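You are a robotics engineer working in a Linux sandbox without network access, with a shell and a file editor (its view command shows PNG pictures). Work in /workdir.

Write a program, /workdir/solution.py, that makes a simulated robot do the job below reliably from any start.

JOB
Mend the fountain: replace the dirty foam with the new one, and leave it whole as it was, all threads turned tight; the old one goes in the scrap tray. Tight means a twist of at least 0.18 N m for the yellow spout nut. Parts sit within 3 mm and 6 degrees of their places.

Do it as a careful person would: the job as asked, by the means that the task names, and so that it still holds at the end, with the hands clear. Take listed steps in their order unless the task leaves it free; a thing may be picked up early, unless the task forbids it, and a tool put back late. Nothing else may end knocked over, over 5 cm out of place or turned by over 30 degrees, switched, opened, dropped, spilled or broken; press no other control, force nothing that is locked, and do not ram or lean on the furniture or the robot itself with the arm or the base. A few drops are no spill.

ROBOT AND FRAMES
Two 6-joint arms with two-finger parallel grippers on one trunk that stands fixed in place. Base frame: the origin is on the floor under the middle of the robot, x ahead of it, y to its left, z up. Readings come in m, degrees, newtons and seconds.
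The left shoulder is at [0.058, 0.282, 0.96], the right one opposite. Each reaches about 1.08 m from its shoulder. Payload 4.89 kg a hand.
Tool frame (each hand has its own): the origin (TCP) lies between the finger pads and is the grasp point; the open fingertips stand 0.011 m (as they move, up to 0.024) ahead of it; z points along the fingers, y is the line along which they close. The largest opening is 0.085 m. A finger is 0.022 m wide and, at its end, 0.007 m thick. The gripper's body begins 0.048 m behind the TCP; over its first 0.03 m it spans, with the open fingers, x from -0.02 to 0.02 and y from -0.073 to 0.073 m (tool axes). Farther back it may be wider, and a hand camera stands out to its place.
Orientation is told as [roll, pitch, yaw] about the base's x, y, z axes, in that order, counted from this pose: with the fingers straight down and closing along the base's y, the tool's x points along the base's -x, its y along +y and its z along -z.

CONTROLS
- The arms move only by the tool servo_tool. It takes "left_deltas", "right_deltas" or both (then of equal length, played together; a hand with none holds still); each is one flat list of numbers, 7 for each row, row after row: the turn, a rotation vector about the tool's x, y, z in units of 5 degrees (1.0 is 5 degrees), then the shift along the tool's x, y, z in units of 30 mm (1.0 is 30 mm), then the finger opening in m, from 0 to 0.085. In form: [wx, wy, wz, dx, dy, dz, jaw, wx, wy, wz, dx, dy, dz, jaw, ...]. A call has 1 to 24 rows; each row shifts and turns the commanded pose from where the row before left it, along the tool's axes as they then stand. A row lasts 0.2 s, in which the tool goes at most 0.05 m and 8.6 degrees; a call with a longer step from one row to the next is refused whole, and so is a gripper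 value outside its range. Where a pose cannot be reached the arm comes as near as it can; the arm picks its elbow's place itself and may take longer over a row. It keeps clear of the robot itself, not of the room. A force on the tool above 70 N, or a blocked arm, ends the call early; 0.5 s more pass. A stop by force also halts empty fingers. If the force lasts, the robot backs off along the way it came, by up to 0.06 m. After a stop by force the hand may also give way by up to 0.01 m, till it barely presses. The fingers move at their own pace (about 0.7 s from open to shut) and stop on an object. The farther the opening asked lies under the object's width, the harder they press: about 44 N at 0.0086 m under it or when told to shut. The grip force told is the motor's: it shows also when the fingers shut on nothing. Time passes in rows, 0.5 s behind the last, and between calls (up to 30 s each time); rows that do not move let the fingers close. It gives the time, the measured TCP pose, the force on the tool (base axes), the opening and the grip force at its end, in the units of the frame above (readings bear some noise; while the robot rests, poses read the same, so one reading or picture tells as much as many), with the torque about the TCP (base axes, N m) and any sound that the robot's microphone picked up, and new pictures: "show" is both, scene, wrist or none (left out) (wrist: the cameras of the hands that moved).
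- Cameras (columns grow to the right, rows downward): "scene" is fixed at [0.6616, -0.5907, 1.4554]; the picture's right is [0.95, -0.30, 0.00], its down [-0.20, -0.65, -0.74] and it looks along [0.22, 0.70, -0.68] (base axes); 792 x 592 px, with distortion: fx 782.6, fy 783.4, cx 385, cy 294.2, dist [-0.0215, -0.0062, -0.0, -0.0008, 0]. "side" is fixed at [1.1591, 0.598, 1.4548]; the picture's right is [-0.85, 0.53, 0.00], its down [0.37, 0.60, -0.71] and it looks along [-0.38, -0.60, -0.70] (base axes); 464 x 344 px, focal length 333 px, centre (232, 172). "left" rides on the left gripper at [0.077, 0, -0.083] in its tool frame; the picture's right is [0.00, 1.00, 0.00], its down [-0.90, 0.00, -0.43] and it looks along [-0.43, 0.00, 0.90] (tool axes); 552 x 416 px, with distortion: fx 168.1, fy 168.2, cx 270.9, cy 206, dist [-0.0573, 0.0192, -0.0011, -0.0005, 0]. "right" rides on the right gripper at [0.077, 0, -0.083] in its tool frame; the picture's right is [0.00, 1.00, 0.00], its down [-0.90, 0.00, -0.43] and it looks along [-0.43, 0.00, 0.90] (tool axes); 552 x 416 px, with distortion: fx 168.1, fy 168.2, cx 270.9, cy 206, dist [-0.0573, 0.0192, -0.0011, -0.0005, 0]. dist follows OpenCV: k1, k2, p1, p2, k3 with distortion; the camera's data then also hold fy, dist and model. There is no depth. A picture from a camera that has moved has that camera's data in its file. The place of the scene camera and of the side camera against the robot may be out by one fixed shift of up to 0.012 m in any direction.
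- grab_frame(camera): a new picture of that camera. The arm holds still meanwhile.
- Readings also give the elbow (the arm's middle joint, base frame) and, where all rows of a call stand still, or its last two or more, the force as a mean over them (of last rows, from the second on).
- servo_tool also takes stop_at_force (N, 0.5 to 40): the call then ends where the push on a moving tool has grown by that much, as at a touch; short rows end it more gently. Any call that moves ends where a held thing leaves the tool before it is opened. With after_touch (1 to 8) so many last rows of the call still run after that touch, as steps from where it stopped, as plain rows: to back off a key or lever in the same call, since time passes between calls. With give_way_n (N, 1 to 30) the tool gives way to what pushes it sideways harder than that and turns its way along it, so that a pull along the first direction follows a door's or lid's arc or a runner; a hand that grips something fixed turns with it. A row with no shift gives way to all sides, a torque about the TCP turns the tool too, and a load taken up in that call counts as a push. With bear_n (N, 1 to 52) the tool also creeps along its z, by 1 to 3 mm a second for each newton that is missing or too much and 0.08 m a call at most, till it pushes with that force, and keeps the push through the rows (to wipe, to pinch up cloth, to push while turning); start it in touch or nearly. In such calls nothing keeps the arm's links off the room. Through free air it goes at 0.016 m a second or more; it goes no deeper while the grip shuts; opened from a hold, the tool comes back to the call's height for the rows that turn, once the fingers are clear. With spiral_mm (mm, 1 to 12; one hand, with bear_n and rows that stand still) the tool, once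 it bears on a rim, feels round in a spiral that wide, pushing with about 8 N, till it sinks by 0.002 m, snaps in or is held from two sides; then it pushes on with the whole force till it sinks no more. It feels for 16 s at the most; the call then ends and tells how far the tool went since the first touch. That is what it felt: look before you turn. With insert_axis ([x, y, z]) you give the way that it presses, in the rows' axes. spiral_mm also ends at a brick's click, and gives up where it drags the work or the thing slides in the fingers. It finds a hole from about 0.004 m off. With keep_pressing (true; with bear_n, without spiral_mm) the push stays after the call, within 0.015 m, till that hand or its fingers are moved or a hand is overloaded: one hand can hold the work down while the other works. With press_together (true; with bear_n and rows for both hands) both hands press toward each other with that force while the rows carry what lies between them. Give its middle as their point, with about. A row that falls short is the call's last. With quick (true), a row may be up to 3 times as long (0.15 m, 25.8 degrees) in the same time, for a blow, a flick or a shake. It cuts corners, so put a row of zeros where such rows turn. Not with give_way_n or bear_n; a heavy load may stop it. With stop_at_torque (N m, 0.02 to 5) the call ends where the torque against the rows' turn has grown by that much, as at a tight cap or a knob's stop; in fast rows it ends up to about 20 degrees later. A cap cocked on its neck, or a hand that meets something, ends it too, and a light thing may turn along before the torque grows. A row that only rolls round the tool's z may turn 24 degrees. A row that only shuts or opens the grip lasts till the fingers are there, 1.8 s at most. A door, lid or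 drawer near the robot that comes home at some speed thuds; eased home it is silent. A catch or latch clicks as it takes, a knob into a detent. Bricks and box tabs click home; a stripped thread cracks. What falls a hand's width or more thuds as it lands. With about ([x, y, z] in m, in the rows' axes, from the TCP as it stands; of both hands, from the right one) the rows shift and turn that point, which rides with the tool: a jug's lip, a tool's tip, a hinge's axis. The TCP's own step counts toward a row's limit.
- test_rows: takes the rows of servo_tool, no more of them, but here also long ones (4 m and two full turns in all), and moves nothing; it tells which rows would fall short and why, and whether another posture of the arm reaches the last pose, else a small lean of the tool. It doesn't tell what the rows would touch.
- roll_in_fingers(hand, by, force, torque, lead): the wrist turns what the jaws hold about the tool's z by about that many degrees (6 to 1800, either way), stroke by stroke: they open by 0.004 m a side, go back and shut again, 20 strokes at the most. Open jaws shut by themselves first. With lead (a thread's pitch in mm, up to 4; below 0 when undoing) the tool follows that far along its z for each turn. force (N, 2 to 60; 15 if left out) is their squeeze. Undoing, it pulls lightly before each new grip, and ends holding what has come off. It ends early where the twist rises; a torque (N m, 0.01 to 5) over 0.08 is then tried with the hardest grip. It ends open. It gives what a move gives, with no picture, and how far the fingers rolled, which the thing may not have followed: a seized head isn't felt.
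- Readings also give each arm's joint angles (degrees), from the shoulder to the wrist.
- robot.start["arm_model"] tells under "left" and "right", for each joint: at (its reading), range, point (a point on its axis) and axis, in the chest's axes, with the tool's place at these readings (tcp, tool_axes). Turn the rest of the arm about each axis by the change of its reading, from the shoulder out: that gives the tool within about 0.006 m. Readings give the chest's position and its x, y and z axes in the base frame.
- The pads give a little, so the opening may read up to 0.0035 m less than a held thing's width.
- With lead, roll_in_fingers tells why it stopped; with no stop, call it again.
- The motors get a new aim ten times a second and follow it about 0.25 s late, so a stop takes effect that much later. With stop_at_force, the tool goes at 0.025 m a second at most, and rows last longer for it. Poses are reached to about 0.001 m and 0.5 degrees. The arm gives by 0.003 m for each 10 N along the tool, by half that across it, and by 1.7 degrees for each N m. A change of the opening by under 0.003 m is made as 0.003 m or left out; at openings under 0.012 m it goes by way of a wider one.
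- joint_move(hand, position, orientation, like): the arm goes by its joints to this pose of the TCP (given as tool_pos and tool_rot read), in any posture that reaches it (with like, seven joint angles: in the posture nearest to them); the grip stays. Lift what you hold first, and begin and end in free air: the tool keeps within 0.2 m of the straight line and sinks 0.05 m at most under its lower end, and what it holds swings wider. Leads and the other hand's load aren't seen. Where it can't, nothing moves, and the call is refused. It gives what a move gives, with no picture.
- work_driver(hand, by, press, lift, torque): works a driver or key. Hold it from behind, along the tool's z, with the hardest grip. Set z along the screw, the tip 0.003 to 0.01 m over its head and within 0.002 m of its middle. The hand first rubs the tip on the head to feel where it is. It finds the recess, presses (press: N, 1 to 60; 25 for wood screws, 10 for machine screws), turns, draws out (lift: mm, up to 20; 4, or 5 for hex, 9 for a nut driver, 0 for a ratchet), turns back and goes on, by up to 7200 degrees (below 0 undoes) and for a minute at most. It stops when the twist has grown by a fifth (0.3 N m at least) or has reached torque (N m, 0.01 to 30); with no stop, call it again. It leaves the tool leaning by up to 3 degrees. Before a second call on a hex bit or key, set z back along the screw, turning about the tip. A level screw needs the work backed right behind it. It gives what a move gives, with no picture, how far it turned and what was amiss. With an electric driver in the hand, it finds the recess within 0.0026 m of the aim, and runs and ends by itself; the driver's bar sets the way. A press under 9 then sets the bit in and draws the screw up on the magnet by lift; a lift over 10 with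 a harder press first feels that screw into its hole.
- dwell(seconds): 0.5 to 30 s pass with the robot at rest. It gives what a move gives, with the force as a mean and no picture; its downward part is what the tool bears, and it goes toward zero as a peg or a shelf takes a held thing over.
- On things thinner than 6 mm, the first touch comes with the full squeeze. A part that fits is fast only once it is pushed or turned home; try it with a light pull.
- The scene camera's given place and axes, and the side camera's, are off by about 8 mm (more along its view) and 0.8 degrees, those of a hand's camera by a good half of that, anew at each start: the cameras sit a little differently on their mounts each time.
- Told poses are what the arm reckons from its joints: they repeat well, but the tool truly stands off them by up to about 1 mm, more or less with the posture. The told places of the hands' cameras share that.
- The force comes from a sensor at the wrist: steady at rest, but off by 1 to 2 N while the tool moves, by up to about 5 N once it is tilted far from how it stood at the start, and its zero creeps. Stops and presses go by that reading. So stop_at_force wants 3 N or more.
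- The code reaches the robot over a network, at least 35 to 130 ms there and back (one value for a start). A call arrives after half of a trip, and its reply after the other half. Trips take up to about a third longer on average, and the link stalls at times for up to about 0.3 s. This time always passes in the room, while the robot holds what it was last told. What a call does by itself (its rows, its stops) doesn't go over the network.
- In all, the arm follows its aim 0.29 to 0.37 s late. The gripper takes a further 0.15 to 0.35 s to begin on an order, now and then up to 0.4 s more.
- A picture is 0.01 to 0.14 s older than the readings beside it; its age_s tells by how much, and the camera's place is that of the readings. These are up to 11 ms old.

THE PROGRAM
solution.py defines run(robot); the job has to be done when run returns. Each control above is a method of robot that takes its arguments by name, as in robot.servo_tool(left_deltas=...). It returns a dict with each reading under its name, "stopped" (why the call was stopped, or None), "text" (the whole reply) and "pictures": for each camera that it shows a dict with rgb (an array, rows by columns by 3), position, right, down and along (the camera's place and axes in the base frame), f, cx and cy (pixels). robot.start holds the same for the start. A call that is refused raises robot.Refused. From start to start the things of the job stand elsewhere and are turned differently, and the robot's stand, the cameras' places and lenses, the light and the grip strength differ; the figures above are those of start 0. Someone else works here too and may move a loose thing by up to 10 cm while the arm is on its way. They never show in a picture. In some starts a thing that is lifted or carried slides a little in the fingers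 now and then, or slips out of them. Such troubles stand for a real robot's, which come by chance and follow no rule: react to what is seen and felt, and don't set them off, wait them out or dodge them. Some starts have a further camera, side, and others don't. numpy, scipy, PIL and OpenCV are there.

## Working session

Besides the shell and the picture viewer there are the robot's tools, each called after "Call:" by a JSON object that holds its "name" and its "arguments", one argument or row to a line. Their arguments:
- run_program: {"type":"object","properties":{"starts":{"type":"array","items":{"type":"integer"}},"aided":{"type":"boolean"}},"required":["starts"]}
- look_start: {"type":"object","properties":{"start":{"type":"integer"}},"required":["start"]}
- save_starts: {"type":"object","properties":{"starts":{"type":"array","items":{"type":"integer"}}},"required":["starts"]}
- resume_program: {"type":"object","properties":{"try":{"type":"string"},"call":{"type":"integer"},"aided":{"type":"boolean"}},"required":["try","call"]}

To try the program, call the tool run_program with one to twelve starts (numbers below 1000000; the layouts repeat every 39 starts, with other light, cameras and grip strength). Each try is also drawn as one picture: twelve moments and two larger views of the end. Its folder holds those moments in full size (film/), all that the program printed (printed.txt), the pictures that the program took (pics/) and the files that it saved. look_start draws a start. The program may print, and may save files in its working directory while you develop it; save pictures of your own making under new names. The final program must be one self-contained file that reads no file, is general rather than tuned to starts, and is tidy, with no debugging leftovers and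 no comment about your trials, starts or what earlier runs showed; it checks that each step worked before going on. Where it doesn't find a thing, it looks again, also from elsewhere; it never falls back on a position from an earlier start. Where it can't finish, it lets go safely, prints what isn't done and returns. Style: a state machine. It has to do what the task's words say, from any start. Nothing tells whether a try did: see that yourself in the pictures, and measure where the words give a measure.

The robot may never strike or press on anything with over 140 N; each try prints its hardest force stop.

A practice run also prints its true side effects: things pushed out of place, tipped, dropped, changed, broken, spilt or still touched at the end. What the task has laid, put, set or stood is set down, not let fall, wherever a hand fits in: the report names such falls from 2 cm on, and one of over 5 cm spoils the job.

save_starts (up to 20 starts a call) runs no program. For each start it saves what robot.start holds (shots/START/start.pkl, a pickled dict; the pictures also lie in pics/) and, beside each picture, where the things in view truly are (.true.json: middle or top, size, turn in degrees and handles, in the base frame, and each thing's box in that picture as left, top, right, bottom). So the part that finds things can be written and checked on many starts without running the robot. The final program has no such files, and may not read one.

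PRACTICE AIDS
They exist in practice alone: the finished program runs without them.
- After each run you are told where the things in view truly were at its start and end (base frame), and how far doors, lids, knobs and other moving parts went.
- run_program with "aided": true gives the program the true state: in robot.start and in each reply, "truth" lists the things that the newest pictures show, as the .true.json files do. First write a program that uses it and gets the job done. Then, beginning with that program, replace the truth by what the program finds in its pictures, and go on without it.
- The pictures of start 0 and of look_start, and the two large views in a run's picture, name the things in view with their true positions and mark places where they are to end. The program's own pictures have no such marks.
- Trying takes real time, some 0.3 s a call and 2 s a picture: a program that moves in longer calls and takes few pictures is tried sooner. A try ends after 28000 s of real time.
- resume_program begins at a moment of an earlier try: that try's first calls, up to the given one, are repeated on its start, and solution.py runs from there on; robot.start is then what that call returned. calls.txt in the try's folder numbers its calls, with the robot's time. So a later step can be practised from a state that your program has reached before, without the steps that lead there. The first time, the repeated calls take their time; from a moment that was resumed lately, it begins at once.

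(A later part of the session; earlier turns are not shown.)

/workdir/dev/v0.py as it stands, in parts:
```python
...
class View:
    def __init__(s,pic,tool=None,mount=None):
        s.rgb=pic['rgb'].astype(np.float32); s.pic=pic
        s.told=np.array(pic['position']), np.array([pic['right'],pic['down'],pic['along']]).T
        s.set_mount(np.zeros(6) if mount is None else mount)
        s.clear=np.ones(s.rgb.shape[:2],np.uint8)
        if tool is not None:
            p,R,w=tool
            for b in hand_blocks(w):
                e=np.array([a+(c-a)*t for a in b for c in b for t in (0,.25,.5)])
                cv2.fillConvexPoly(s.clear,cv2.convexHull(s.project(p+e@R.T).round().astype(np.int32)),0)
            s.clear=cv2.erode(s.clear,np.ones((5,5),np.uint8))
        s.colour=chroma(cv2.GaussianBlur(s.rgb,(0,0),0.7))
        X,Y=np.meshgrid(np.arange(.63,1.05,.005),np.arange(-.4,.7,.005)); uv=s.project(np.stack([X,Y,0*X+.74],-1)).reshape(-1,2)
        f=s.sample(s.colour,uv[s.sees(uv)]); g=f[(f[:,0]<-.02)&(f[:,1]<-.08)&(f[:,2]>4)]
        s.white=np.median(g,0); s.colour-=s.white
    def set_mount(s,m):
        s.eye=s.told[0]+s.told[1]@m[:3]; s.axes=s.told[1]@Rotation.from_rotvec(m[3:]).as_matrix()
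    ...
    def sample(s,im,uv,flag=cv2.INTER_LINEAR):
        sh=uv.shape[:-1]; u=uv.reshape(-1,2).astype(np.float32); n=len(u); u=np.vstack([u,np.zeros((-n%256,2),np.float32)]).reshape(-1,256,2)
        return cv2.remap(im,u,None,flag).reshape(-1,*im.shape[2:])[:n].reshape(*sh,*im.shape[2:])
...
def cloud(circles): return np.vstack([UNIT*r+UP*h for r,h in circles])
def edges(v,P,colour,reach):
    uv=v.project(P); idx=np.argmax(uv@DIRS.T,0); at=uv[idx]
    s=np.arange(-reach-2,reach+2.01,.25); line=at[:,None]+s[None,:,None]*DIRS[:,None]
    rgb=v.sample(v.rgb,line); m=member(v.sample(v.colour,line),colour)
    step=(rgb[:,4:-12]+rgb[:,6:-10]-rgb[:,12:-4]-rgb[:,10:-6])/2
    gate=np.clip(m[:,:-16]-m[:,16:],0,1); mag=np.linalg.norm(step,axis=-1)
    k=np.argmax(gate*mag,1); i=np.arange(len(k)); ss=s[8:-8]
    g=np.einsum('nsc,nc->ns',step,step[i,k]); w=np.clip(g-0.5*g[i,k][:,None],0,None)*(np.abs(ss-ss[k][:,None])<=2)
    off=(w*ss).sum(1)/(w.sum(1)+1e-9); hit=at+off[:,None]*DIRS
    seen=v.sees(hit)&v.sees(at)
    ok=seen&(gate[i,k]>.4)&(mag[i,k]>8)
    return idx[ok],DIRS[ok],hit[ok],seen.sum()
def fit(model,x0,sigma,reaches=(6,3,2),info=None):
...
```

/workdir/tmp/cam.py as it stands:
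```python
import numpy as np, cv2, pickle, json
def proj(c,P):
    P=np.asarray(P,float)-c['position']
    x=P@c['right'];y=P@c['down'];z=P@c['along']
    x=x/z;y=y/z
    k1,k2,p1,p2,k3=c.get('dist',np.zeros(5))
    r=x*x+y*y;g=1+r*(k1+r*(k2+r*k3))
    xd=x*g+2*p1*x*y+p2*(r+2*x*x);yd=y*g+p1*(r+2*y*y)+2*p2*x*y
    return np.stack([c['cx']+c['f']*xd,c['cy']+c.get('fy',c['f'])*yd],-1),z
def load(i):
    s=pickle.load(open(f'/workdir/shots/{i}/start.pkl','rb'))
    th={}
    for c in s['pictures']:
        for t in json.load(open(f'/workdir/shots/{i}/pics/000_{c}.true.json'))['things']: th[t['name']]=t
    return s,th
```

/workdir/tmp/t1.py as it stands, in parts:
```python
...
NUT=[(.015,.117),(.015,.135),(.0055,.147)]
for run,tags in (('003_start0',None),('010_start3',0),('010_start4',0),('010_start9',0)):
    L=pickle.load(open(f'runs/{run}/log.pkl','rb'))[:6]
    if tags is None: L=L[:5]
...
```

```bash
cd /workdir && cat > tmp/t2.py <<'E'
import sys,pickle,time; sys.path[:0]=['dev','tmp']
import v0
from v0 import *
np.set_printoptions(precision=2,suppress=True,linewidth=200)
e_old=v0.edges
def edges2(v,P,colour,reach):
    idx,d,hit,n=e_old(v,P,colour,reach)
    if len(idx)<3: return idx,d,hit,n
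    s=np.arange(-4,4.01,.25); rgb=v.sample(v.rgb,hit[:,None]+s[None,:,None]*d[:,None])
    cin=rgb[:,s<=-2.5].mean(1); cout=rgb[:,s>=2.5].mean(1)
    u=np.median(cin/np.linalg.norm(cin,axis=1,keepdims=True),0); u/=np.linalg.norm(u)
    nrm=cout-(cout@u)[:,None]*u
    t=np.einsum('nsc,nc->ns',rgb,nrm)/(np.sum(nrm*nrm,1)[:,None]+1e-6)
    t0=t[:,s<=-2.5].mean(1,keepdims=True); t=(t-t0)/np.maximum(1-t0,.2)
    mid=np.abs(s)<=2.5; off=-(np.clip(t[:,mid],0,1)-.5).sum(1)*.25
    return idx,d,hit+off[:,None]*d,n
for mode in ('old','bowl','all'):
  v0.edges={'old':e_old,'all':edges2,'bowl':lambda v,P,c,r:(edges2 if c=='bowl' else e_old)(v,P,c,r)}[mode]
  for run,tags in (('003_start0',None),('010_start3',0),('010_start4',0),('010_start9',0)):
    L=pickle.load(open(f'runs/{run}/log.pkl','rb'))[:6]
    if tags is None: L=L[:5]
    c=np.array([t for t in L[0]['truth'] if 'nut' in t['name']][0]['centre'])
    V=[View(e['pic'],(e['p'],e['R'],e['width'])) for e in L]
    def model(x):
        o=np.array([x[0],x[1],x[2]]); out=[]
        for v in V:
            for circ,col in (([(x[9],x[10])],'grey'),([(x[11],x[12])],'bowl'),([(x[13],.117),(x[13],x[14]),(x[15],.147)],'yellow')):
                def f(v=v,circ=circ,col=col): v.set_mount(x[3:9]); return v,o+cloud(circ),col
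                out.append(f)
        return out
    info=[]; t=time.time()
    x=fit(model,[c[0],c[1],.74,0,0,0,0,0,0,.058,.102,.09,.055,.015,.135,.0055],[.01,.01,.001,.005,.005,.005,.01,.01,.01,.003,.01,.003,.01,.002,.004,.002],(12,6,3,2),info)
    print(mode,run,(x[:2]-c[:2])*1000,x[2:]*1000,[round(float(np.median(abs(np.concatenate([i[2] for i in info[k:-1:3]])))),2) for k in range(3)])
    err=[]
    for v in V:
        v.set_mount(x[3:9]); y=fit(lambda y:[lambda:(v,np.r_[y,x[2]]+cloud([(x[11],x[12])]),'bowl')],x[:2],[.01,.01]); err.append((y-x[:2])*1000)
    print('     bowl only',np.array(err).ravel())
E
python tmp/t2.py
```

```text
old 003_start0 [ 0.08 -0.43] [739.82   3.47   2.71  -3.47  -7.89   9.99   2.28  58.26 100.8   90.14  54.72  15.25 133.37   4.02] [0.09, 0.21, 0.13]
     bowl only [-0.18 -0.29 -0.14 -0.2  -0.35  0.09  0.02 -0.02 -0.    0.1 ]
old 010_start3 [-0.77  0.33] [739.7    0.53  -3.53   0.63  -4.01   0.62  -2.37  58.12 101.23  90.25  53.33  15.21 133.68   4.37] [0.11, 0.38, 0.22]
     bowl only [-1.27 -0.04  1.08  0.07  0.09 -0.84  0.06  0.01  0.61  0.19  0.19  0.07]
old 010_start4 [ 0.21 -0.17] [739.47   2.78   2.81  -0.04  -2.95   8.14  -0.01  58.69 100.96  90.89  53.56  15.38 133.07   4.32] [0.09, 0.32, 0.21]
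     bowl only [-1.07 -0.15  0.84  0.65 -0.03 -0.   -0.05 -0.14  0.14 -0.39 -0.01 -0.07]
old 010_start9 [ 0.69 -0.18] [740.16   0.15  -0.86  -2.81   1.44  10.04   4.62  58.03 101.28  89.94  55.19  15.25 133.71   4.51] [0.11, 0.27, 0.19]
     bowl only [-1.48 -0.11  0.39  0.13 -0.05 -0.03  0.   -0.3   0.23 -0.37  0.06 -0.01]
bowl 003_start0 [ 0.12 -0.41] [739.84   3.57   3.01  -2.78  -6.34   9.43   1.88  58.04 100.74  89.86  53.61  15.21 133.12   3.81] [0.1, 0.15, 0.14]
     bowl only [ 0.02 -0.07  0.18  0.1  -0.13  0.02  0.03 -0.   -0.02  0.14]
bowl 010_start3 [-0.82  0.34] [740.04   0.49  -3.28   1.1   -3.56   0.86  -1.24  57.83 101.32  89.7   53.75  15.15 133.53   4.12] [0.12, 0.18, 0.2]
     bowl only [ 0.3   0.2   0.08  0.08 -0.29 -0.45 -0.12 -0.06  0.1  -0.1   0.01 -0.01]
bowl 010_start4 [ 0.2  -0.14] [739.68   2.8    3.01   0.5   -2.7    7.98  -0.42  58.41 101.09  90.28  53.61  15.3  133.05   4.12] [0.1, 0.2, 0.2]
     bowl only [ 0.29  0.16  0.41  0.53 -0.09 -0.   -0.01  0.04 -0.29 -0.06 -0.09 -0.05]
bowl 010_start9 [ 0.65 -0.16] [740.41   0.21  -0.62  -2.12   1.73   9.77   4.33  57.68 101.44  89.36  54.47  15.16 133.62   4.25] [0.1, 0.18, 0.19]
     bowl only [-0.27  0.02  0.57  0.28 -0.22 -0.05  0.01 -0.03 -0.11 -0.19 -0.08  0.01]
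all 003_start0 [ 0.17 -0.4 ] [739.84   3.71   3.31  -2.54  -4.92   8.71   1.87  58.02 100.8   89.87  53.26  15.09 133.02   4.69] [0.19, 0.16, 0.15]
     bowl only [-0.1  -0.15  0.13  0.05 -0.08 -0.01  0.   -0.02  0.03  0.15]
all 010_start3 [-0.85  0.27] [740.18   0.54  -3.49   0.68  -4.62   0.48  -1.91  58.12 101.2   89.83  53.79  15.07 133.26   4.76] [0.21, 0.17, 0.17]
     bowl only [ 0.48  0.18  0.02  0.03 -0.29 -0.32 -0.13 -0.07  0.17 -0.03 -0.03  0.  ]
all 010_start4 [ 0.28 -0.1 ] [739.73   2.83   3.03   0.7   -3.03   7.71  -1.38  58.45 101.44  90.13  53.58  15.22 132.83   4.9 ] [0.16, 0.22, 0.17]
     bowl only [ 0.27  0.16  0.27  0.58 -0.03  0.1  -0.02  0.02 -0.43 -0.09 -0.14 -0.09]
all 010_start9 [ 0.68 -0.17] [740.27   0.19  -0.9   -2.04   0.67   9.72   2.1   57.82 101.25  89.36  54.46  15.07 133.46   5.07] [0.19, 0.19, 0.16]
     bowl only [-0.17  0.09  0.39  0.3  -0.19  0.04  0.02 -0.14 -0.17 -0.17 -0.12 -0.03]
```

```bash
mkdir -p /workdir/dev/p && cd /workdir/dev/p && cat > 1_head.py <<'E'
"""Replace the foam of a dog fountain.

One arm unscrews the spout nut, lifts the parts off the fountain's pipe and sets
them on free spots of the table; then it threads them back over the new foam and
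tightens the nut. The other arm helps where the first does not reach. Everything
is found with the hand cameras. `Job` is the state machine: each state is a
method that returns the next one.
"""
import copy
import math
from dataclasses import dataclass

import cv2
import numpy as np
from scipy.spatial.transform import Rotation

# ------------------------------------------------------------------- the things

UP = np.array([0.0, 0.0, 1.0])
TABLE = 0.74        # height of the table's top
PIPE_TOP = 0.132    # this and the other heights count from the table
SHOULDER = 0.117    # where the pipe narrows to its threaded stud
THREAD = 0.008      # how far the nut travels on its thread
PITCH = 0.0013
TIGHT = 0.30        # N m; well over the twist asked, well under what turns the bowl
LEAN = 32.0         # degrees; keeps the palm off the pipe and the camera over it


@dataclass(frozen=True)
class Thing:
    """A thing of the job. A place is always that of the middle of its foot."""
    name: str
    colour: str
    rims: tuple                 # (radius, height) of the circles that make its outline
    height: float
    shade: tuple = (-9.0, 9.0)  # its log brightness against the table's
    seat: float = 0.0           # height of its foot in the whole fountain
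    grasp: float = 0.0          # height of the grip over its foot
    width: float = 0.0          # its width there
    lean: float = LEAN          # of the hand that takes it
    soft: bool = False

    @property
    def radius(self):
        return max(self.rims)[0]


FOAM_RIMS = ((0.022, 0.0), (0.022, 0.028))
BOWL = Thing("bowl", "teal", ((0.0898, 0.0537),), 0.055)
TRAY = Thing("scrap tray", "grey", ((0.055, 0.02), (0.053, 0.002)), 0.02)
OLD_FOAM = Thing("dirty foam", "brown", FOAM_RIMS, 0.028,
                 seat=0.030, grasp=0.021, width=0.044, soft=True)
NEW_FOAM = Thing("new foam", "blue", FOAM_RIMS, 0.028,
                 seat=0.030, grasp=0.021, width=0.044, soft=True)
CAGE = Thing("cage", "grey", ((0.027, 0.0), (0.027, 0.035)), 0.035, shade=(-0.15, 9.0),
             seat=0.030, grasp=0.025, width=0.055)
CARTRIDGE = Thing("cartridge", "grey", ((0.0255, 0.0), (0.0255, 0.022)), 0.022,
                  shade=(-9.0, -0.15), seat=0.065, grasp=0.021, width=0.051)
DISH = Thing("dish", "grey", ((0.058, 0.0142),), 0.030, shade=(-0.15, 9.0),
             seat=0.087, grasp=0.030, width=0.030)
NUT = Thing("spout nut", "yellow", ((0.0151, 0.0), (0.0151, 0.0162), (0.0048, 0.030)), 0.030,
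            seat=0.117, grasp=0.0185, width=0.030, lean=0.0)
WORN = [OLD_FOAM, CAGE, CARTRIDGE, DISH, NUT]
MENDED = [NEW_FOAM, CAGE, CARTRIDGE, DISH, NUT]


class Setback(Exception):
    """A step did not work as planned; the job takes stock and goes on."""


def gap(a, b):
    """Level distance between two points."""
    return math.hypot(a[0] - b[0], a[1] - b[1])


def heading(degrees):
    """Level unit vector of that azimuth."""
    return np.array([math.cos(math.radians(degrees)), math.sin(math.radians(degrees)), 0.0])


E
cat > 2_vision.py <<'E'
# ----------------------------------------------------------------------- vision

# ln(red / green) and ln(blue / green), both counted from the table's.
COLOURS = {"table": (0.0, 0.0), "teal": (-0.17, 0.23), "blue": (-0.48, 0.46),
           "yellow": (0.27, -0.7), "grey": (0.1, 0.15), "brown": (0.23, -0.09)}
CIRCLE = np.array([heading(a) for a in range(360)])
NORMALS = CIRCLE[::4, :2]


def level_grid(xs, ys, z):
    return np.stack(np.meshgrid(xs, ys, [z], indexing="ij"), -1)[:, :, 0]


MAP_CELL = 0.005
TABLE_GRID = level_grid(np.arange(0.5, 1.2, MAP_CELL), np.arange(-0.6, 0.8, MAP_CELL), TABLE)


def likeness(colour, name):
    """How much nearer the colours are to the named one than to any other, 0 to 1."""
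    away = {key: np.hypot(colour[..., 0] - a, colour[..., 1] - b)
            for key, (a, b) in COLOURS.items()}
    own = away.pop(name)
    other = np.min(list(away.values()), 0)
    return np.clip(0.5 + (other - own) / (other + own + 1e-6), 0, 1)


def outline(thing, turn=0.0):
    """Points about a thing's foot whose hull is its outline; the tray is a rounded square."""
    if thing is TRAY:
        corner = 0.012
        spin = Rotation.from_euler("z", turn).as_matrix()
        return np.vstack([(CIRCLE * corner + np.sign(CIRCLE) * (r - corner) + UP * h) @ spin.T
                          for r, h in thing.rims])
    return np.vstack([CIRCLE * r + UP * h for r, h in thing.rims])


def fingertip(width):
    """How far the fingertips stand ahead of the TCP at an opening."""
    return math.sqrt(0.0572 ** 2 - (width / 2 - 0.0049) ** 2) - 0.0321


def hand_blocks(width):
    """Corners, in the tool frame, of convex blocks that cover the gripper."""
    tip, half = fingertip(width), width / 2
    one_side = [
        [(0.011, half, tip), (0.011, half + 0.008, tip),
         (0.011, half, tip - 0.04), (0.012, half + 0.014, tip - 0.04)],
        [(0.014, half, tip - 0.038), (0.014, half + 0.026, tip - 0.036),
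         (0.014, half + 0.034, tip - 0.052), (0.02, 0.073, -0.08), (0.02, 0.01, -0.08)],
        [(0.02, half - 0.003, tip - 0.044), (0.02, half + 0.014, tip - 0.042),
         (0.02, 0.03, -0.08), (0.02, 0.004, -0.08)],
        [(0.013, 0.0, -0.05), (0.013, 0.03, -0.05), (0.028, 0.04, -0.07),
         (0.05, 0.12, -0.085), (0.05, 0.0, -0.085)]]
    return [np.array([(sx * x, sy * y, z) for x, y, z in block for sx in (-1, 1)])
            for block in one_side for sy in (-1, 1)]


class View:
    """A picture of a hand camera, with its colours balanced and the hand masked out."""

    def __init__(self, picture, pos, rot, width, mount):
        self.lens = picture
        self.rgb = picture["rgb"].astype(np.float32)
        self.told_eye = np.array(picture["position"])
        self.told_axes = np.array([picture["right"], picture["down"], picture["along"]]).T
        self.set_mount(mount)
        self.clear = np.ones(self.rgb.shape[:2], np.uint8)
        self.clear[[0, -1]] = self.clear[:, [0, -1]] = 0
        for block in hand_blocks(width):
            self.hide(pos + np.vstack([block, (block[:, None] + block).reshape(-1, 3) / 2]) @ rot.T)
        red, green, blue = np.moveaxis(cv2.GaussianBlur(self.rgb, (0, 0), 0.7) + 4, -1, 0)
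        self.colour = np.log(np.stack([red / green, blue / green, (red + green + blue) / 3], -1))
        colour, seen = self.colours_at(TABLE_GRID)
        greenish = seen & (colour[..., 0] < -0.02) & (colour[..., 1] < -0.08) & (colour[..., 2] > 3.8)
        if greenish.any():
            self.colour -= np.median(colour[greenish], 0)

    def set_mount(self, mount):
        """Correct the camera's told place by a shift and a turn in its own axes."""
        self.eye = self.told_eye + self.told_axes @ mount[:3]
        self.axes = self.told_axes @ Rotation.from_rotvec(mount[3:]).as_matrix()
        return self

    def hide(self, points):
        hull = cv2.convexHull(self.project(points).round().astype(np.int32))
        cv2.fillConvexPoly(self.clear, hull, 0)
        cv2.polylines(self.clear, [hull], True, 0, 4)

    def without(self, points):
        """The same view with the hull of these points masked out too."""
        view = copy.copy(self)
        view.clear = self.clear.copy()
        view.hide(points)
        return view

    def project(self, points):
        lens = self.lens
        local = (points - self.eye) @ self.axes
        depth = np.maximum(local[..., 2], 1e-3)
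        x, y = local[..., 0] / depth, local[..., 1] / depth
        k1, k2, p1, p2, k3 = lens.get("dist", np.zeros(5))
        r = np.minimum(x * x + y * y, 6.0)
        gain = 1 + r * (k1 + r * (k2 + r * k3))
        u = lens["cx"] + lens["f"] * (x * gain + 2 * p1 * x * y + p2 * (r + 2 * x * x))
        v = lens["cy"] + lens.get("fy", lens["f"]) * (y * gain + 2 * p2 * x * y + p1 * (r + 2 * y * y))
        return np.clip(np.stack([u, v], -1), -3000, 3000)

    @staticmethod
    def sample(image, pixels):
        """The image's values at a two-dimensional array of pixels."""
        return cv2.remap(image, pixels.astype(np.float32), None, cv2.INTER_LINEAR)

    def sees(self, pixels):
        return self.sample(self.clear, pixels) > 0

    def colours_at(self, grid):
        pixels = self.project(grid)
        return self.sample(self.colour, pixels), self.sees(pixels)

    def edges(self, points, colour, reach):
        """Where a colour ends near the outline of the points, along each of the NORMALS.

        Returns the outline's points (as indices), the edge's pixels, which edges
        were found, and which parts of the outline are in sight.
        """
        pixels = self.project(points)
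        index = np.argmax(pixels @ NORMALS.T, 0)
        steps = np.arange(-reach - 2, reach + 2.01, 0.25)
        rays = pixels[index][:, None] + steps[:, None] * NORMALS[:, None]
        like = likeness(self.sample(self.colour, rays), colour)
        fall = like[:, :-16] - like[:, 16:]
        best = np.argmax(fall + like[:, 5:-11] - like[:, 11:-5], 1)
        edge = pixels[index] + steps[best + 8, None] * NORMALS
        seen = self.sees(np.stack([edge, pixels[index]], 1)).all(1)
        found = seen & (fall[np.arange(len(best)), best] > 0.4)
        if found.any():
            edge += self.edge_shift(edge, found)[:, None] * NORMALS
        return index, edge, found, seen

    def edge_shift(self, edge, found):
        """Shift to where half of the background shows, whatever the light on the thing."""
        steps = np.arange(-4, 4.01, 0.25)
        rgb = self.sample(self.rgb, edge[:, None] + steps[:, None] * NORMALS[:, None])
        inner, outer = steps <= -2.5, steps >= 2.5
        own = np.median(rgb[found][:, inner].mean(1), 0) + 1e-3
        own /= np.linalg.norm(own)
        ground = rgb[:, outer].mean(1)
        ground -= np.outer(ground @ own, own)
        share = np.einsum("nsc,nc->ns", rgb, ground) / ((ground ** 2).sum(1)[:, None] + 1e-6)
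        base = share[:, inner].mean(1, keepdims=True)
        share = np.clip((share - base) / np.maximum(1 - base, 0.2), 0, 1)
        return (0.5 - share[:, np.abs(steps) <= 2.5]).sum(1) * 0.25


def fit(model, guess, spread, reaches=(10, 5, 3, 2)):
    """Fit outlines to edges; model(x) lists (view, points, colour).

    Returns x and the share of the outlines in sight that lies on an edge.
    """
    guess, weight = np.array(guess, float), np.array(spread, float) ** -2
    x = guess.copy()

    def misses(x, edges):
        return np.concatenate([((view.project(points[index]) - edge) * NORMALS).sum(1)[found]
                               for (view, points, _), (index, edge, found, _) in zip(model(x), edges)])

    for reach in reaches:
        edges = [view.edges(points, colour, reach) for view, points, colour in model(x)]
        if sum(found.sum() for _, _, found, _ in edges) < 10:
            return guess, 0.0
        for _ in range(4):
            miss = misses(x, edges)
            slope = np.stack([misses(x + d, edges) - miss for d in np.eye(len(x)) * 1e-5], 1) / 1e-5
            trust = 4 / (1 + (miss / max(0.35, 2 * np.median(np.abs(miss)))) ** 2) ** 2
            x -= np.linalg.solve(slope.T @ (slope * trust[:, None]) + np.diag(weight),
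                                 slope.T @ (trust * miss) + weight * (x - guess))
    in_sight = sum(seen.sum() for _, _, _, seen in edges)
    return x, (np.abs(misses(x, edges)) < 1.0).sum() / max(in_sight, 30 * len(edges))


def measure(view, thing, place, spread=(0.01, 0.01, 1e-5), points=None):
    """The exact place of an upright thing that is about there, and how well it fits."""
    if thing is TRAY:
        fits = [fit(lambda x: [(view, x[:3] + outline(TRAY, x[3]), TRAY.colour)],
                    [*place, turn], [*spread, 0.5]) for turn in np.radians([0, 22, 45, 67])]
        x, match = max(fits, key=lambda result: result[1])
        return x[:3], match
    points = outline(thing) if points is None else points
    return fit(lambda x: [(view, x + points, thing.colour)], place, spread)


def blobs(view, thing, around, span):
    """Places near `around` that show a patch of the thing's colour and size, best first."""
    cell = thing.radius / 8
    steps = np.arange(-span - 12 * cell, span + 12 * cell, cell)
    level = around[2] + np.mean([h for _, h in thing.rims])
    grid = level_grid(around[0] + steps, around[1] + steps, level)
    colour, seen = view.colours_at(grid)
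    in_shade = (colour[..., 2] > thing.shade[0]) & (colour[..., 2] < thing.shade[1])
    own = likeness(colour, thing.colour) * in_shade
    ground = likeness(colour, "table") + (thing is not BOWL) * likeness(colour, "teal")
    radius = np.hypot(*np.mgrid[-12:13, -12:13]) / 8

    def mean(image, inner, outer):
        ring = ((radius >= inner) & (radius <= outer)).astype(float)
        total, count = (cv2.filter2D(layer, -1, ring / ring.sum(), borderType=cv2.BORDER_CONSTANT)
                        for layer in (image * seen.astype(float), seen.astype(float)))
        return total / np.maximum(count, 0.4)

    score = (mean(own, 0.5, 0.95) - mean(own, 1.15, 1.5)) * (mean(ground, 1.15, 1.5) > 0.3)
    peaks = (score > 0.3) & (score == cv2.dilate(score, np.ones((13, 13), np.uint8)))
    return [np.array([x, y, around[2]]) for x, y, _ in grid[peaks][np.argsort(-score[peaks])[:4]]]


def locate(views, thing, around, span):
    """Place of an upright thing within `span` of `around`, at that height; None if not seen."""
    fits = [measure(view, thing, place) for view in views
            for place in blobs(view, thing, around, span)]
    place, match = max(fits, key=lambda result: result[1], default=(None, 0.0))
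    return place if match > 0.5 else None


def fit_fountain(views, place, mount, place_spread):
    """Fit the place of the whole fountain together with the mount of the views' camera."""
    shapes = [(outline(thing) + UP * thing.seat, thing.colour) for thing in (BOWL, DISH, NUT)]

    def model(x):
        return [(view, x[:3] + points, colour)
                for view in [copy.copy(view).set_mount(x[3:]) for view in views]
                for points, colour in shapes]

    x, match = fit(model, [*place, *mount], [*place_spread, *[0.003] * 3, *[0.007] * 3],
                   reaches=(12, 8, 5, 3, 2))
    return x[:3], x[3:], match


class TableMap:
    """Which spots of the table were seen bare, and which hold something else."""

    def __init__(self, views, places):
        bare = np.zeros(TABLE_GRID.shape[:2], bool)
        shown = bare.copy()
        for view in views:
            colour, seen = view.colours_at(TABLE_GRID)
            sure = seen & (cv2.blur(likeness(colour, "table") * seen, (3, 3)) > 0.8)
            bare |= sure
            shown |= seen
        for thing, place in places.items():
            bare |= np.hypot(*np.moveaxis(TABLE_GRID - place, -1, 0)[:2]) < 1.45 * thing.radius + 0.015
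        bare = cv2.medianBlur(bare.astype(np.uint8), 3)
        self.room = cv2.distanceTransform(np.pad(bare, 1), cv2.DIST_L2, 5)[1:-1, 1:-1] * MAP_CELL
        # What is not table beyond the fountain may stand up, as the leaflet does.
        beyond = TABLE_GRID[..., 0] > places[BOWL][0]
        self.walls = TABLE_GRID[shown & beyond & (bare == 0)][::3]

    def spots(self, room):
        return TABLE_GRID[::3, ::3][self.room[::3, ::3] > room]


E
cd /workdir && cat > tmp/t3.py <<'E'
import sys,pickle,time; sys.path[:0]=['dev','tmp']
exec(open('dev/p/1_head.py').read()+open('dev/p/2_vision.py').read())
np.set_printoptions(precision=2,suppress=True,linewidth=200)
NAMES={'new':NEW_FOAM,'dirty':OLD_FOAM,'cage':CAGE,'cartridge':CARTRIDGE,'dish':DISH,'nut':NUT,'bowl':BOWL,'tray':TRAY}
def true_places(e):
    out={}
    for t in e['truth'] or []:
        for k,th in NAMES.items():
            if k in t['name']:
                c=t.get('centre',t.get('top')); out[th]=np.array([c[0],c[1],t['foot_top_z'][0] if 'foot_top_z' in t else .74])
    return out
if __name__=='__main__':
  for run in ('010_start3','010_start4','010_start9','003_start0'):
    L=pickle.load(open(f'runs/{run}/log.pkl','rb'))[:5]
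    V=[View(e['pic'],e['p'],e['R'],e['width'],np.zeros(6)) for e in L]; T=true_places(L[0])
    t=time.time(); p=locate(V[:1],BOWL,np.array([.85,.1,.74]),.6); t1=time.time()-t
    c,mount,m=fit_fountain(V,p,np.zeros(6),(.01,.01,.001)); print(run,(p-T[BOWL])*1000,(c-T[BOWL])*1000,mount*1000,m,t1,time.time()-t)
    for v,e in zip(V,L):
        v.set_mount(mount); T=true_places(e)
        for th in (NEW_FOAM,TRAY):
            f=[measure(v,th,q) for q in blobs(v,th,np.array([.85,.1,.74]),.6)]
            print('   ',th.name,th in T,[(tuple(((q-T.get(th,0))*1000).round(1)[:2].tolist()),round(float(m),2)) for q,m in f],end='')
        print()
  L=pickle.load(open(f'runs/006_start0/log.pkl','rb'))+pickle.load(open(f'runs/008_start0/log.pkl','rb'))+pickle.load(open(f'runs/009_start0/log.pkl','rb'))[:2]
  for e in L:
    if e['cam']=='scene': continue
    v=View(e['pic'],e['p'],e['R'],e['width'],mount); T=true_places(e); th=NAMES[e['tag'].split(':')[0]]
    if th not in T: print(e['tag'],'no truth'); continue
    a,m=measure(v,th,T[th]); b,m2=measure(v,th,T[th],(.01,.01,.01)); q=blobs(v,th,T[th],.12)
    o='%-16s'%e['tag']+'%s %.2f | %s %.2f | blobs %s'%((a-T[th])[:2]*1000,m,(b-T[th])*1000,m2,[round(gap(x,T[th])*1000) for x in q])
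    if BOWL in T and gap(e['p'],T[BOWL])<.05:
        a,m=measure(v,BOWL,T[BOWL]); o+=' bowl %s %.2f %s'%((a-T[BOWL])[:2]*1000,m,[round(gap(x,T[BOWL])*1000) for x in blobs(v,BOWL,T[BOWL],.12)])
    print(o)
E
python tmp/t3.py
```

```text
010_start3 [ 0.8  -0.35  0.  ] [-0.93  0.24  0.59] [ 0.53 -3.02  0.76 -2.91  0.72 -0.38] 0.8194029850746268 0.06411409378051758 0.5726432800292969
    new foam True [((2.3, -0.8), 0.96)]    scrap tray True [((19.2, 14.9), 0.76), ((155.1, 45.8), 0.71), ((18.6, -359.6), 0.32), ((125.6, -322.5), 0.0)]
    new foam True [((651.8, 236.7), 0.43)]    scrap tray True [((507.8, 509.1), 0.63), ((565.4, 375.4), 0.27), ((270.0, -68.1), 0.0), ((322.7, 452.0), 0.19)]
    new foam True [((0.3, -1.1), 0.71), ((0.5, -0.4), 0.97)]    scrap tray True [((7.1, -18.6), 0.52), ((285.8, -354.4), 0.58), ((315.2, -155.4), 0.24), ((168.0, 305.1), 0.33)]
    new foam True [((0.9, 2.3), 0.71)]    scrap tray True [((4.3, -9.7), 0.44), ((242.5, -322.5), 0.0), ((-89.1, 237.5), 0.28), ((350.9, 970.6), 0.47)]
    new foam True [((1.6, 1.5), 0.72)]    scrap tray True [((279.5, 985.7), 0.4), ((-18.8, 7.5), 0.0), ((-75.8, 209.2), 0.3), ((320.3, 487.9), 0.23)]
010_start4 [-4.49 -5.68 -0.  ] [ 0.18 -0.12  0.43] [ 2.9   3.86  1.51  0.03  7.41 -0.17] 0.8324646314221892 0.02137160301208496 0.2528250217437744
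    new foam True [((1.6, 0.4), 0.83)]    scrap tray True [((9.1, -4.2), 0.37), ((52.3, -375.9), 0.63), ((-14.4, 334.2), 0.39), ((144.7, 329.7), 0.4)]
    new foam True [((1.6, -0.6), 1.0)]    scrap tray True [((1.5, 1.9), 0.62), ((-340.5, 240.4), 0.56), ((220.8, 131.7), 0.38), ((176.1, 424.1), 0.2)]
    new foam True [((2.9, 0.3), 0.64)]    scrap tray True [((310.0, 616.0), 0.19), ((-57.8, 311.1), 0.36), ((158.1, 318.1), 0.0), ((-286.7, 204.3), 0.17)]
    new foam True [((1.8, -1.6), 0.94)]    scrap tray True [((19.4, -31.1), 0.48), ((304.0, -363.5), 0.54), ((-67.5, 317.1), 0.29), ((200.0, 182.7), 0.6)]
    new foam True [((-0.1, -2.5), 0.78)]    scrap tray True [((357.5, -18.8), 0.0), ((171.6, 381.5), 0.31), ((315.3, -352.9), 0.66), ((-33.5, 317.7), 0.32)]
010_start9 [ 2.78 -3.81 -0.  ] [ 0.66 -0.19  0.32] [ 0.22 -0.83 -2.44  1.39  9.88  3.74] 0.8443782576321668 0.04013705253601074 0.533111572265625
    new foam True [((1.4, 0.7), 1.0)]    scrap tray True [((13.0, -6.0), 0.55), ((216.9, 945.3), 0.72), ((24.2, -362.6), 0.5), ((-24.4, 324.6), 0.39)]
    new foam True [((676.0, 283.8), 0.0), ((2.5, 1.0), 0.83)]    scrap tray True [((1.8, 0.8), 0.62), ((-332.6, 275.9), 0.64), ((300.0, 50.2), 0.32), ((268.1, 569.4), 0.0)]
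    new foam True [((2.9, 1.1), 0.69)]    scrap tray True [((245.6, 973.5), 0.22), ((316.2, 665.6), 0.0), ((-67.9, 299.5), 0.32), ((146.8, 228.8), 0.3)]
    new foam True [((1.7, -0.8), 0.62)]    scrap tray True [((8.5, -7.7), 0.44), ((297.5, -361.7), 0.52), ((97.7, 175.7), 0.32), ((-81.5, 323.2), 0.31)]
    new foam True [((0.2, -1.9), 0.83), ((0.2, -1.9), 0.83)]    scrap tray True [((297.1, -360.5), 0.57), ((350.6, -104.4), 0.0), ((147.4, 415.4), 0.29), ((-61.8, 314.6), 0.4)]
003_start0 [-2.97 -6.75 -0.  ] [ 0.17 -0.41 -0.38] [ 3.66  3.   -2.26 -6.32  8.59  1.51] 0.829803328290469 0.04506230354309082 0.555626630783081
    new foam True [((-0.4, 0.5), 0.6)]    scrap tray True [((6.4, -0.7), 0.52), ((166.0, 397.3), 0.36), ((416.0, 91.4), 0.83), ((285.1, 979.8), 0.55)]
    new foam True [((-3.1, -0.7), 0.71)]    scrap tray True [((5.8, -12.4), 0.47), ((110.6, -164.4), 1.0), ((216.6, 205.7), 0.53), ((192.7, 479.3), 0.33)]
    new foam True [((-0.0, 0.5), 0.73)]    scrap tray True [((20.9, -18.2), 0.49), ((35.9, 643.5), 1.0), ((-182.6, 687.9), 0.6), ((200.1, 444.2), 0.6)]
    new foam True []    scrap tray True [((15.6, -8.3), 0.65), ((263.1, 938.7), 0.0), ((292.0, 140.0), 0.59), ((16.2, -355.8), 0.46)]
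    new foam True []    scrap tray True [((18.3, -9.1), 0.49), ((209.1, 235.0), 0.88), ((270.0, 938.7), 0.0), ((119.6, -354.1), 0.47)]
nut:held        [-0.54 -0.11] 1.00 | [-0.41 -0.56  0.69] 1.00 | blobs [3] bowl [0.33 0.62] 0.86 [8]
nut:left        [0.01 0.36] 1.00 | [-0.41  1.07 -1.75] 1.00 | blobs [1]
dish:hover      [-0.12 -0.13] 1.00 | [-0.13 -0.13 -0.08] 0.98 | blobs [5, 210, 251] bowl [-0.02 -0.01] 1.00 [8]
dish:pre        [-0.05  0.44] 0.92 | [ 0.18 -0.02 -1.08] 1.00 | blobs [5, 200, 211, 149] bowl [-0.26  0.16] 1.00 []
dish:held       [-0.47 -0.13] 1.00 | [-0.37 -0.37 -0.57] 1.00 | blobs [6, 220, 197] bowl [0. 0.] 0.00 []
dish:left       [ 0.55 -0.31] 1.00 | [ 0.36 -0.58  2.49] 1.00 | blobs [5]
cartridge:hover [-0.29 -0.23] 0.90 | [ 0.02 -0.69  5.67] 1.00 | blobs [2, 138] bowl [-0.13  0.22] 1.00 [5]
cartridge:pre   [0.06 0.05] 0.84 | [ 0.23 -0.05  1.85] 0.98 | blobs [2, 108] bowl [-0.2   0.54] 1.00 [5]
cartridge:held  [-0.16  0.03] 0.98 | [-0.11 -0.21  1.73] 0.98 | blobs [2, 88] bowl [-0.07  0.23] 1.00 [5]
cartridge:left  [ 0.17 -0.36] 0.98 | [ 0.48 -0.74  6.96] 1.00 | blobs [2]
cage:hover      [-0.79  0.01] 0.51 | [-0.05 -1.02 11.98] 1.00 | blobs [2, 202] bowl [-0.    0.23] 1.00 [5]
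cage:pre        [ 0.08 -0.48] 0.46 | [ 0.06 -0.33  2.9 ] 0.86 | blobs [2, 194, 213] bowl [-0.36  0.6 ] 1.00 [5]
cage:held       [-0.82 -0.04] 0.53 | [-0.72 -0.6   2.77] 1.00 | blobs [2, 131, 197, 161] bowl [-0.03  0.46] 1.00 [5]
cage:left       [-0.64 -0.55] 0.93 | [-0.47 -1.18 10.96] 1.00 | blobs [2, 112, 117, 197]
dirty:hover     [-0.45  0.16] 0.66 | [ 0.37 -0.15  9.39] 0.92 | blobs [2, 193] bowl [0.06 0.22] 1.00 [5]
dirty:pre       [-0.01  0.08] 0.57 | [-0.08  0.06 -0.43] 0.56 | blobs [2, 27] bowl [-0.2   0.36] 0.96 [5]
dirty:held      [-2.17 -1.37] 0.64 | [-0.4   0.3  -4.77] 0.72 | blobs [1] bowl [0.03 0.18] 1.00 [8]
dirty:left      [ 0.31 -0.5 ] 0.73 | [ 0.24 -0.48 -0.51] 0.72 | blobs [12]
bowl:empty      [-0.32 -0.1 ] 1.00 | [-0.31 -0.1  -0.38] 1.00 | blobs [5] bowl [-0.32 -0.1 ] 1.00 [5]
new:hover       [-0.13 -0.33] 1.00 | [-0.13 -0.34  0.02] 1.00 | blobs [1]
new:pre         [-0.12 -0.16] 1.00 | [-0.14 -0.13 -0.24] 1.00 | blobs [2]
new:held        [2.12 0.53] 0.60 | [-0.57 -0.41 -5.07] 0.60 | blobs [1]
new:over        [1.87 0.96] 0.63 | [-0.24  0.28 -4.3 ] 0.53 | blobs [2] bowl [-0.31  0.13] 1.00 [8]
cage:caught     [ 0.22 -0.71] 0.50 | [-0.01 -0.33  3.35] 0.77 | blobs [5, 217] bowl [0.01 0.27] 1.00 [5]
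cage:sp         [ 0.07 -1.33] 0.53 | [ 0.04 -1.1   2.63] 0.79 | blobs [5, 208] bowl [-0.39  0.33] 1.00 [5]
cage:seat       [ 0.15 -1.61] 0.47 | [ 0.08 -1.26  2.97] 0.79 | blobs [5, 208] bowl [-0.36  0.27] 1.00 [5]
cage:done       [-0.96 -0.35] 0.50 | [ 0.04 -1.67 11.64] 0.98 | blobs [2, 224] bowl [0.12 0.27] 1.00 [5]
cartridge:hover [-0.16 -0.13] 0.97 | [-0.02 -0.55  4.24] 1.00 | blobs [2, 173]
cartridge:pre   [-0.33 -0.13] 0.87 | [-0.18 -0.47  2.2 ] 1.00 | blobs [2, 169]
cartridge:held  [-0.1  -0.57] 0.98 | [-0.08 -0.63  1.05] 0.98 | blobs [2]
cartridge:over  [ 0.1  -0.13] 1.00 | [ 0.14 -0.3   1.27] 1.00 | blobs [2, 85] bowl [0.31 0.18] 1.00 [5]
nut:over        [-0.82  0.32] 1.00 | [-0.47 -0.37  1.09] 1.00 | blobs [1] bowl [-0.1   0.51] 0.86 [8]
nut:on          [-0.87  0.59] 0.94 | [ 0.1  -0.56  2.2 ] 1.00 | blobs [1] bowl [-0.1   0.54] 0.83 [8]
```

```bash
cd /workdir && cat > tmp/t4.py <<'E'
from t3 import *
import json
from cam import load
o=[]
def add(v,t):
    c=np.array([*t.get('top',t.get('centre'))[:2],.74]); P=c+outline(TRAY,np.radians(t['yaw'])); uv=v.project(P)
    if v.sees(uv[None]).mean()<.9: return
    m=uv.mean(0).round().astype(int); r=int(np.ptp(uv,axis=0).max()*.75)
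    if r<30: return
    im=cv2.getRectSubPix(v.rgb[:,:,::-1].astype('u1'),(2*r,2*r),tuple(m.astype(float))); im=cv2.resize(im,(220,220),interpolation=cv2.INTER_CUBIC)
    col=cv2.getRectSubPix(likeness(v.colour,'grey').astype('f4'),(2*r,2*r),tuple(m.astype(float))); col=cv2.cvtColor((cv2.resize(col,(220,220))*255).astype('u1'),cv2.COLOR_GRAY2BGR)
    o.append(np.vstack([im,col]))
for i in range(39):
    s,T=load(i)
    if 'scrap tray' not in T: continue
    for side in ('right',):
        R=Rotation.from_euler('xyz',s[side+'_tool_rot'],degrees=True).as_matrix()@np.diag([-1,1,-1.])
        add(View(s['pictures'][side],np.array(s[side+'_tool_pos']),R,.085,np.zeros(6)),T['scrap tray'])
for run in ('010_start3','010_start4','010_start9','006_start0'):
    for e in pickle.load(open(f'runs/{run}/log.pkl','rb')):
        t=[t for t in e['truth'] if 'tray' in t['name']]
        if t and e['cam']!='scene' and (len(o)<20 or e['tag']=='dirty:left'): add(View(e['pic'],e['p'],e['R'],e['width'],np.zeros(6)),t[0])
print(len(o)); o=o[-16:]
while len(o)%8: o.append(o[0]*0)
cv2.imwrite('tmp/a.png',np.vstack([np.hstack(o[i:i+8]) for i in range(0,len(o),8)]))
E
cd /workdir && PYTHONPATH=tmp python tmp/t4.py
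```

```text
Traceback (most recent call last):
  File "/workdir/tmp/t4.py", line 1, in <module>
    from t3 import *
  File "/workdir/tmp/t3.py", line 2, in <module>
    exec(open('dev/p/1_head.py').read()+open('dev/p/2_vision.py').read())
    ~~~~^^^^^^^^^^^^^^^^^^^^^^^^^^^^^^^^^^^^^^^^^^^^^^^^^^^^^^^^^^^^^^^^^
  File "<string>", line 13, in <module>
ModuleNotFoundError: No module named 'cv2'
```

View /workdir/tmp/a.png

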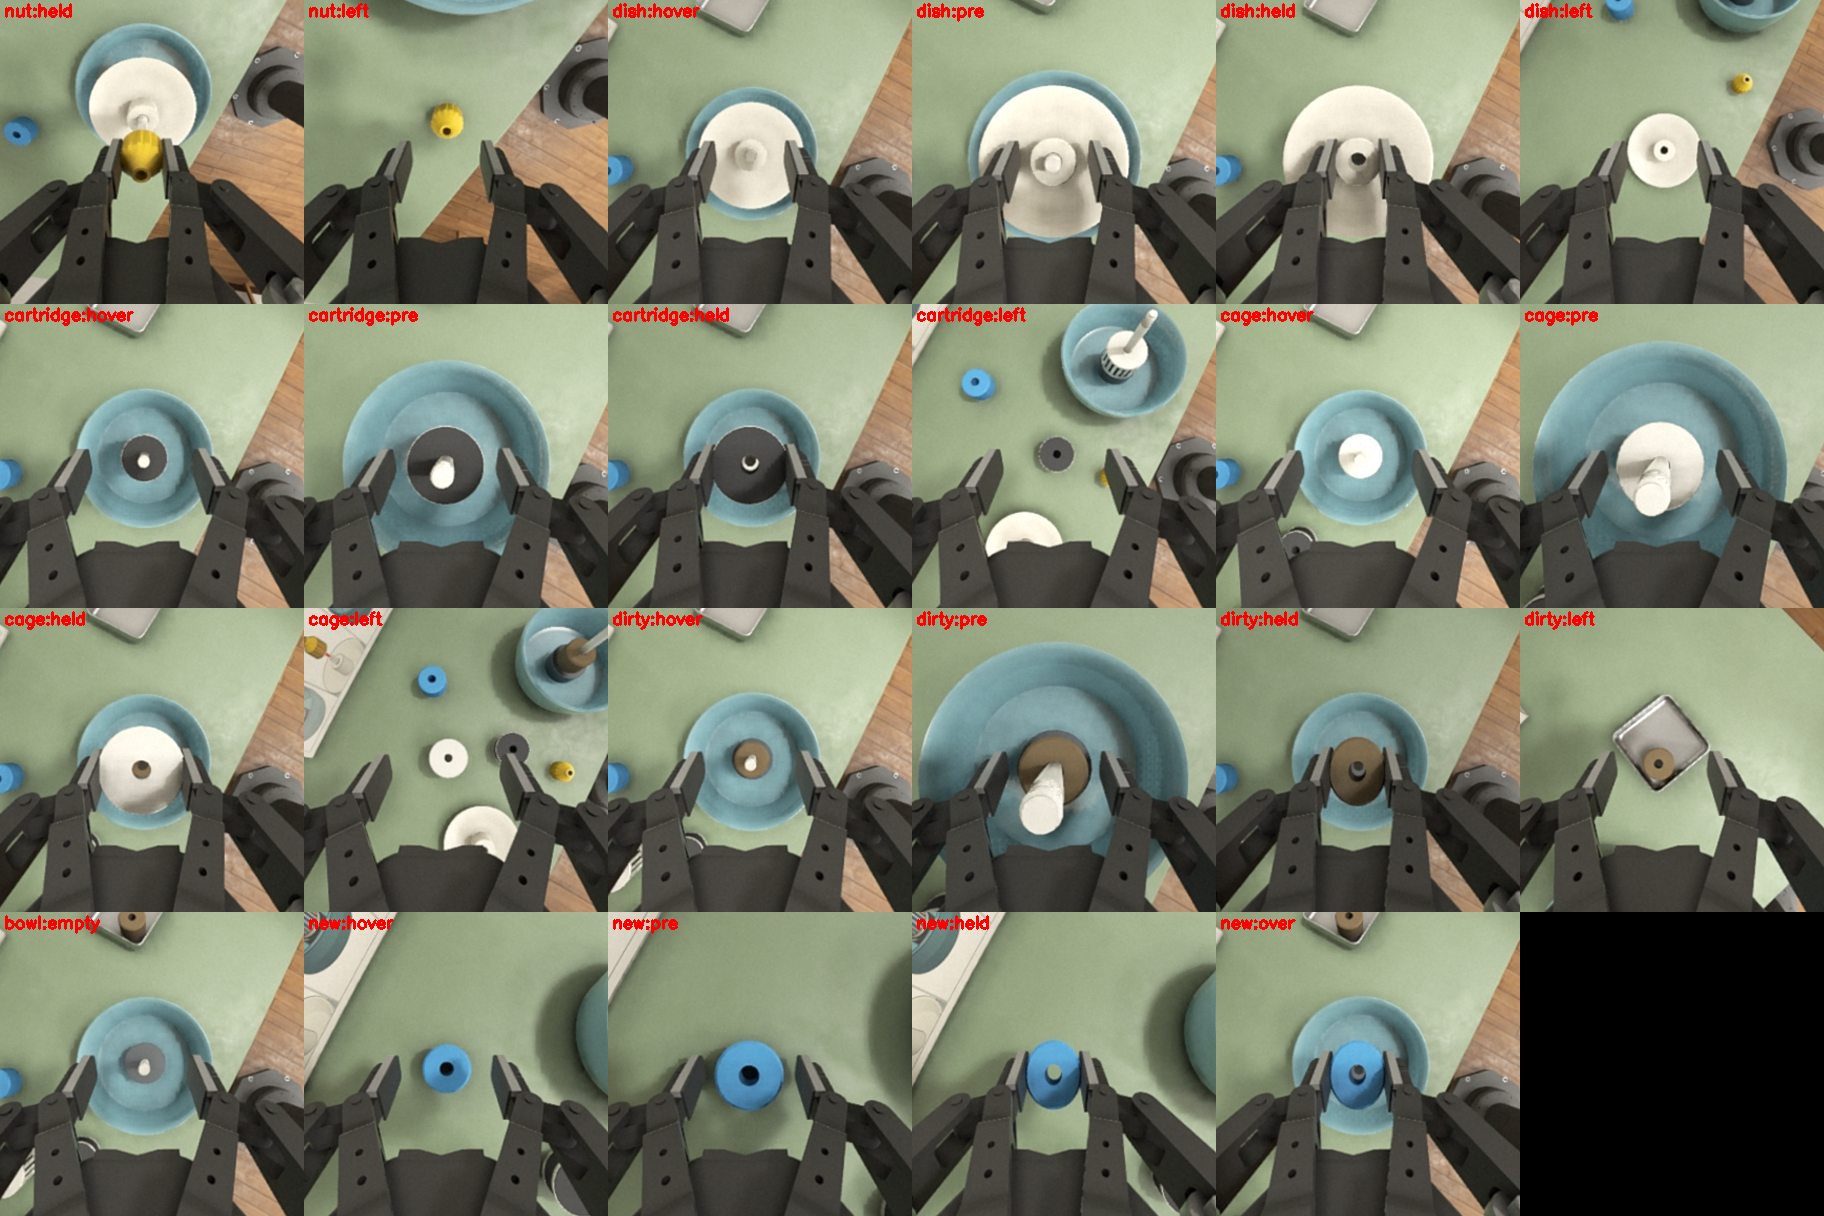

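```bash
cd /workdir && python tmp/t4.py
```

```text
21
```

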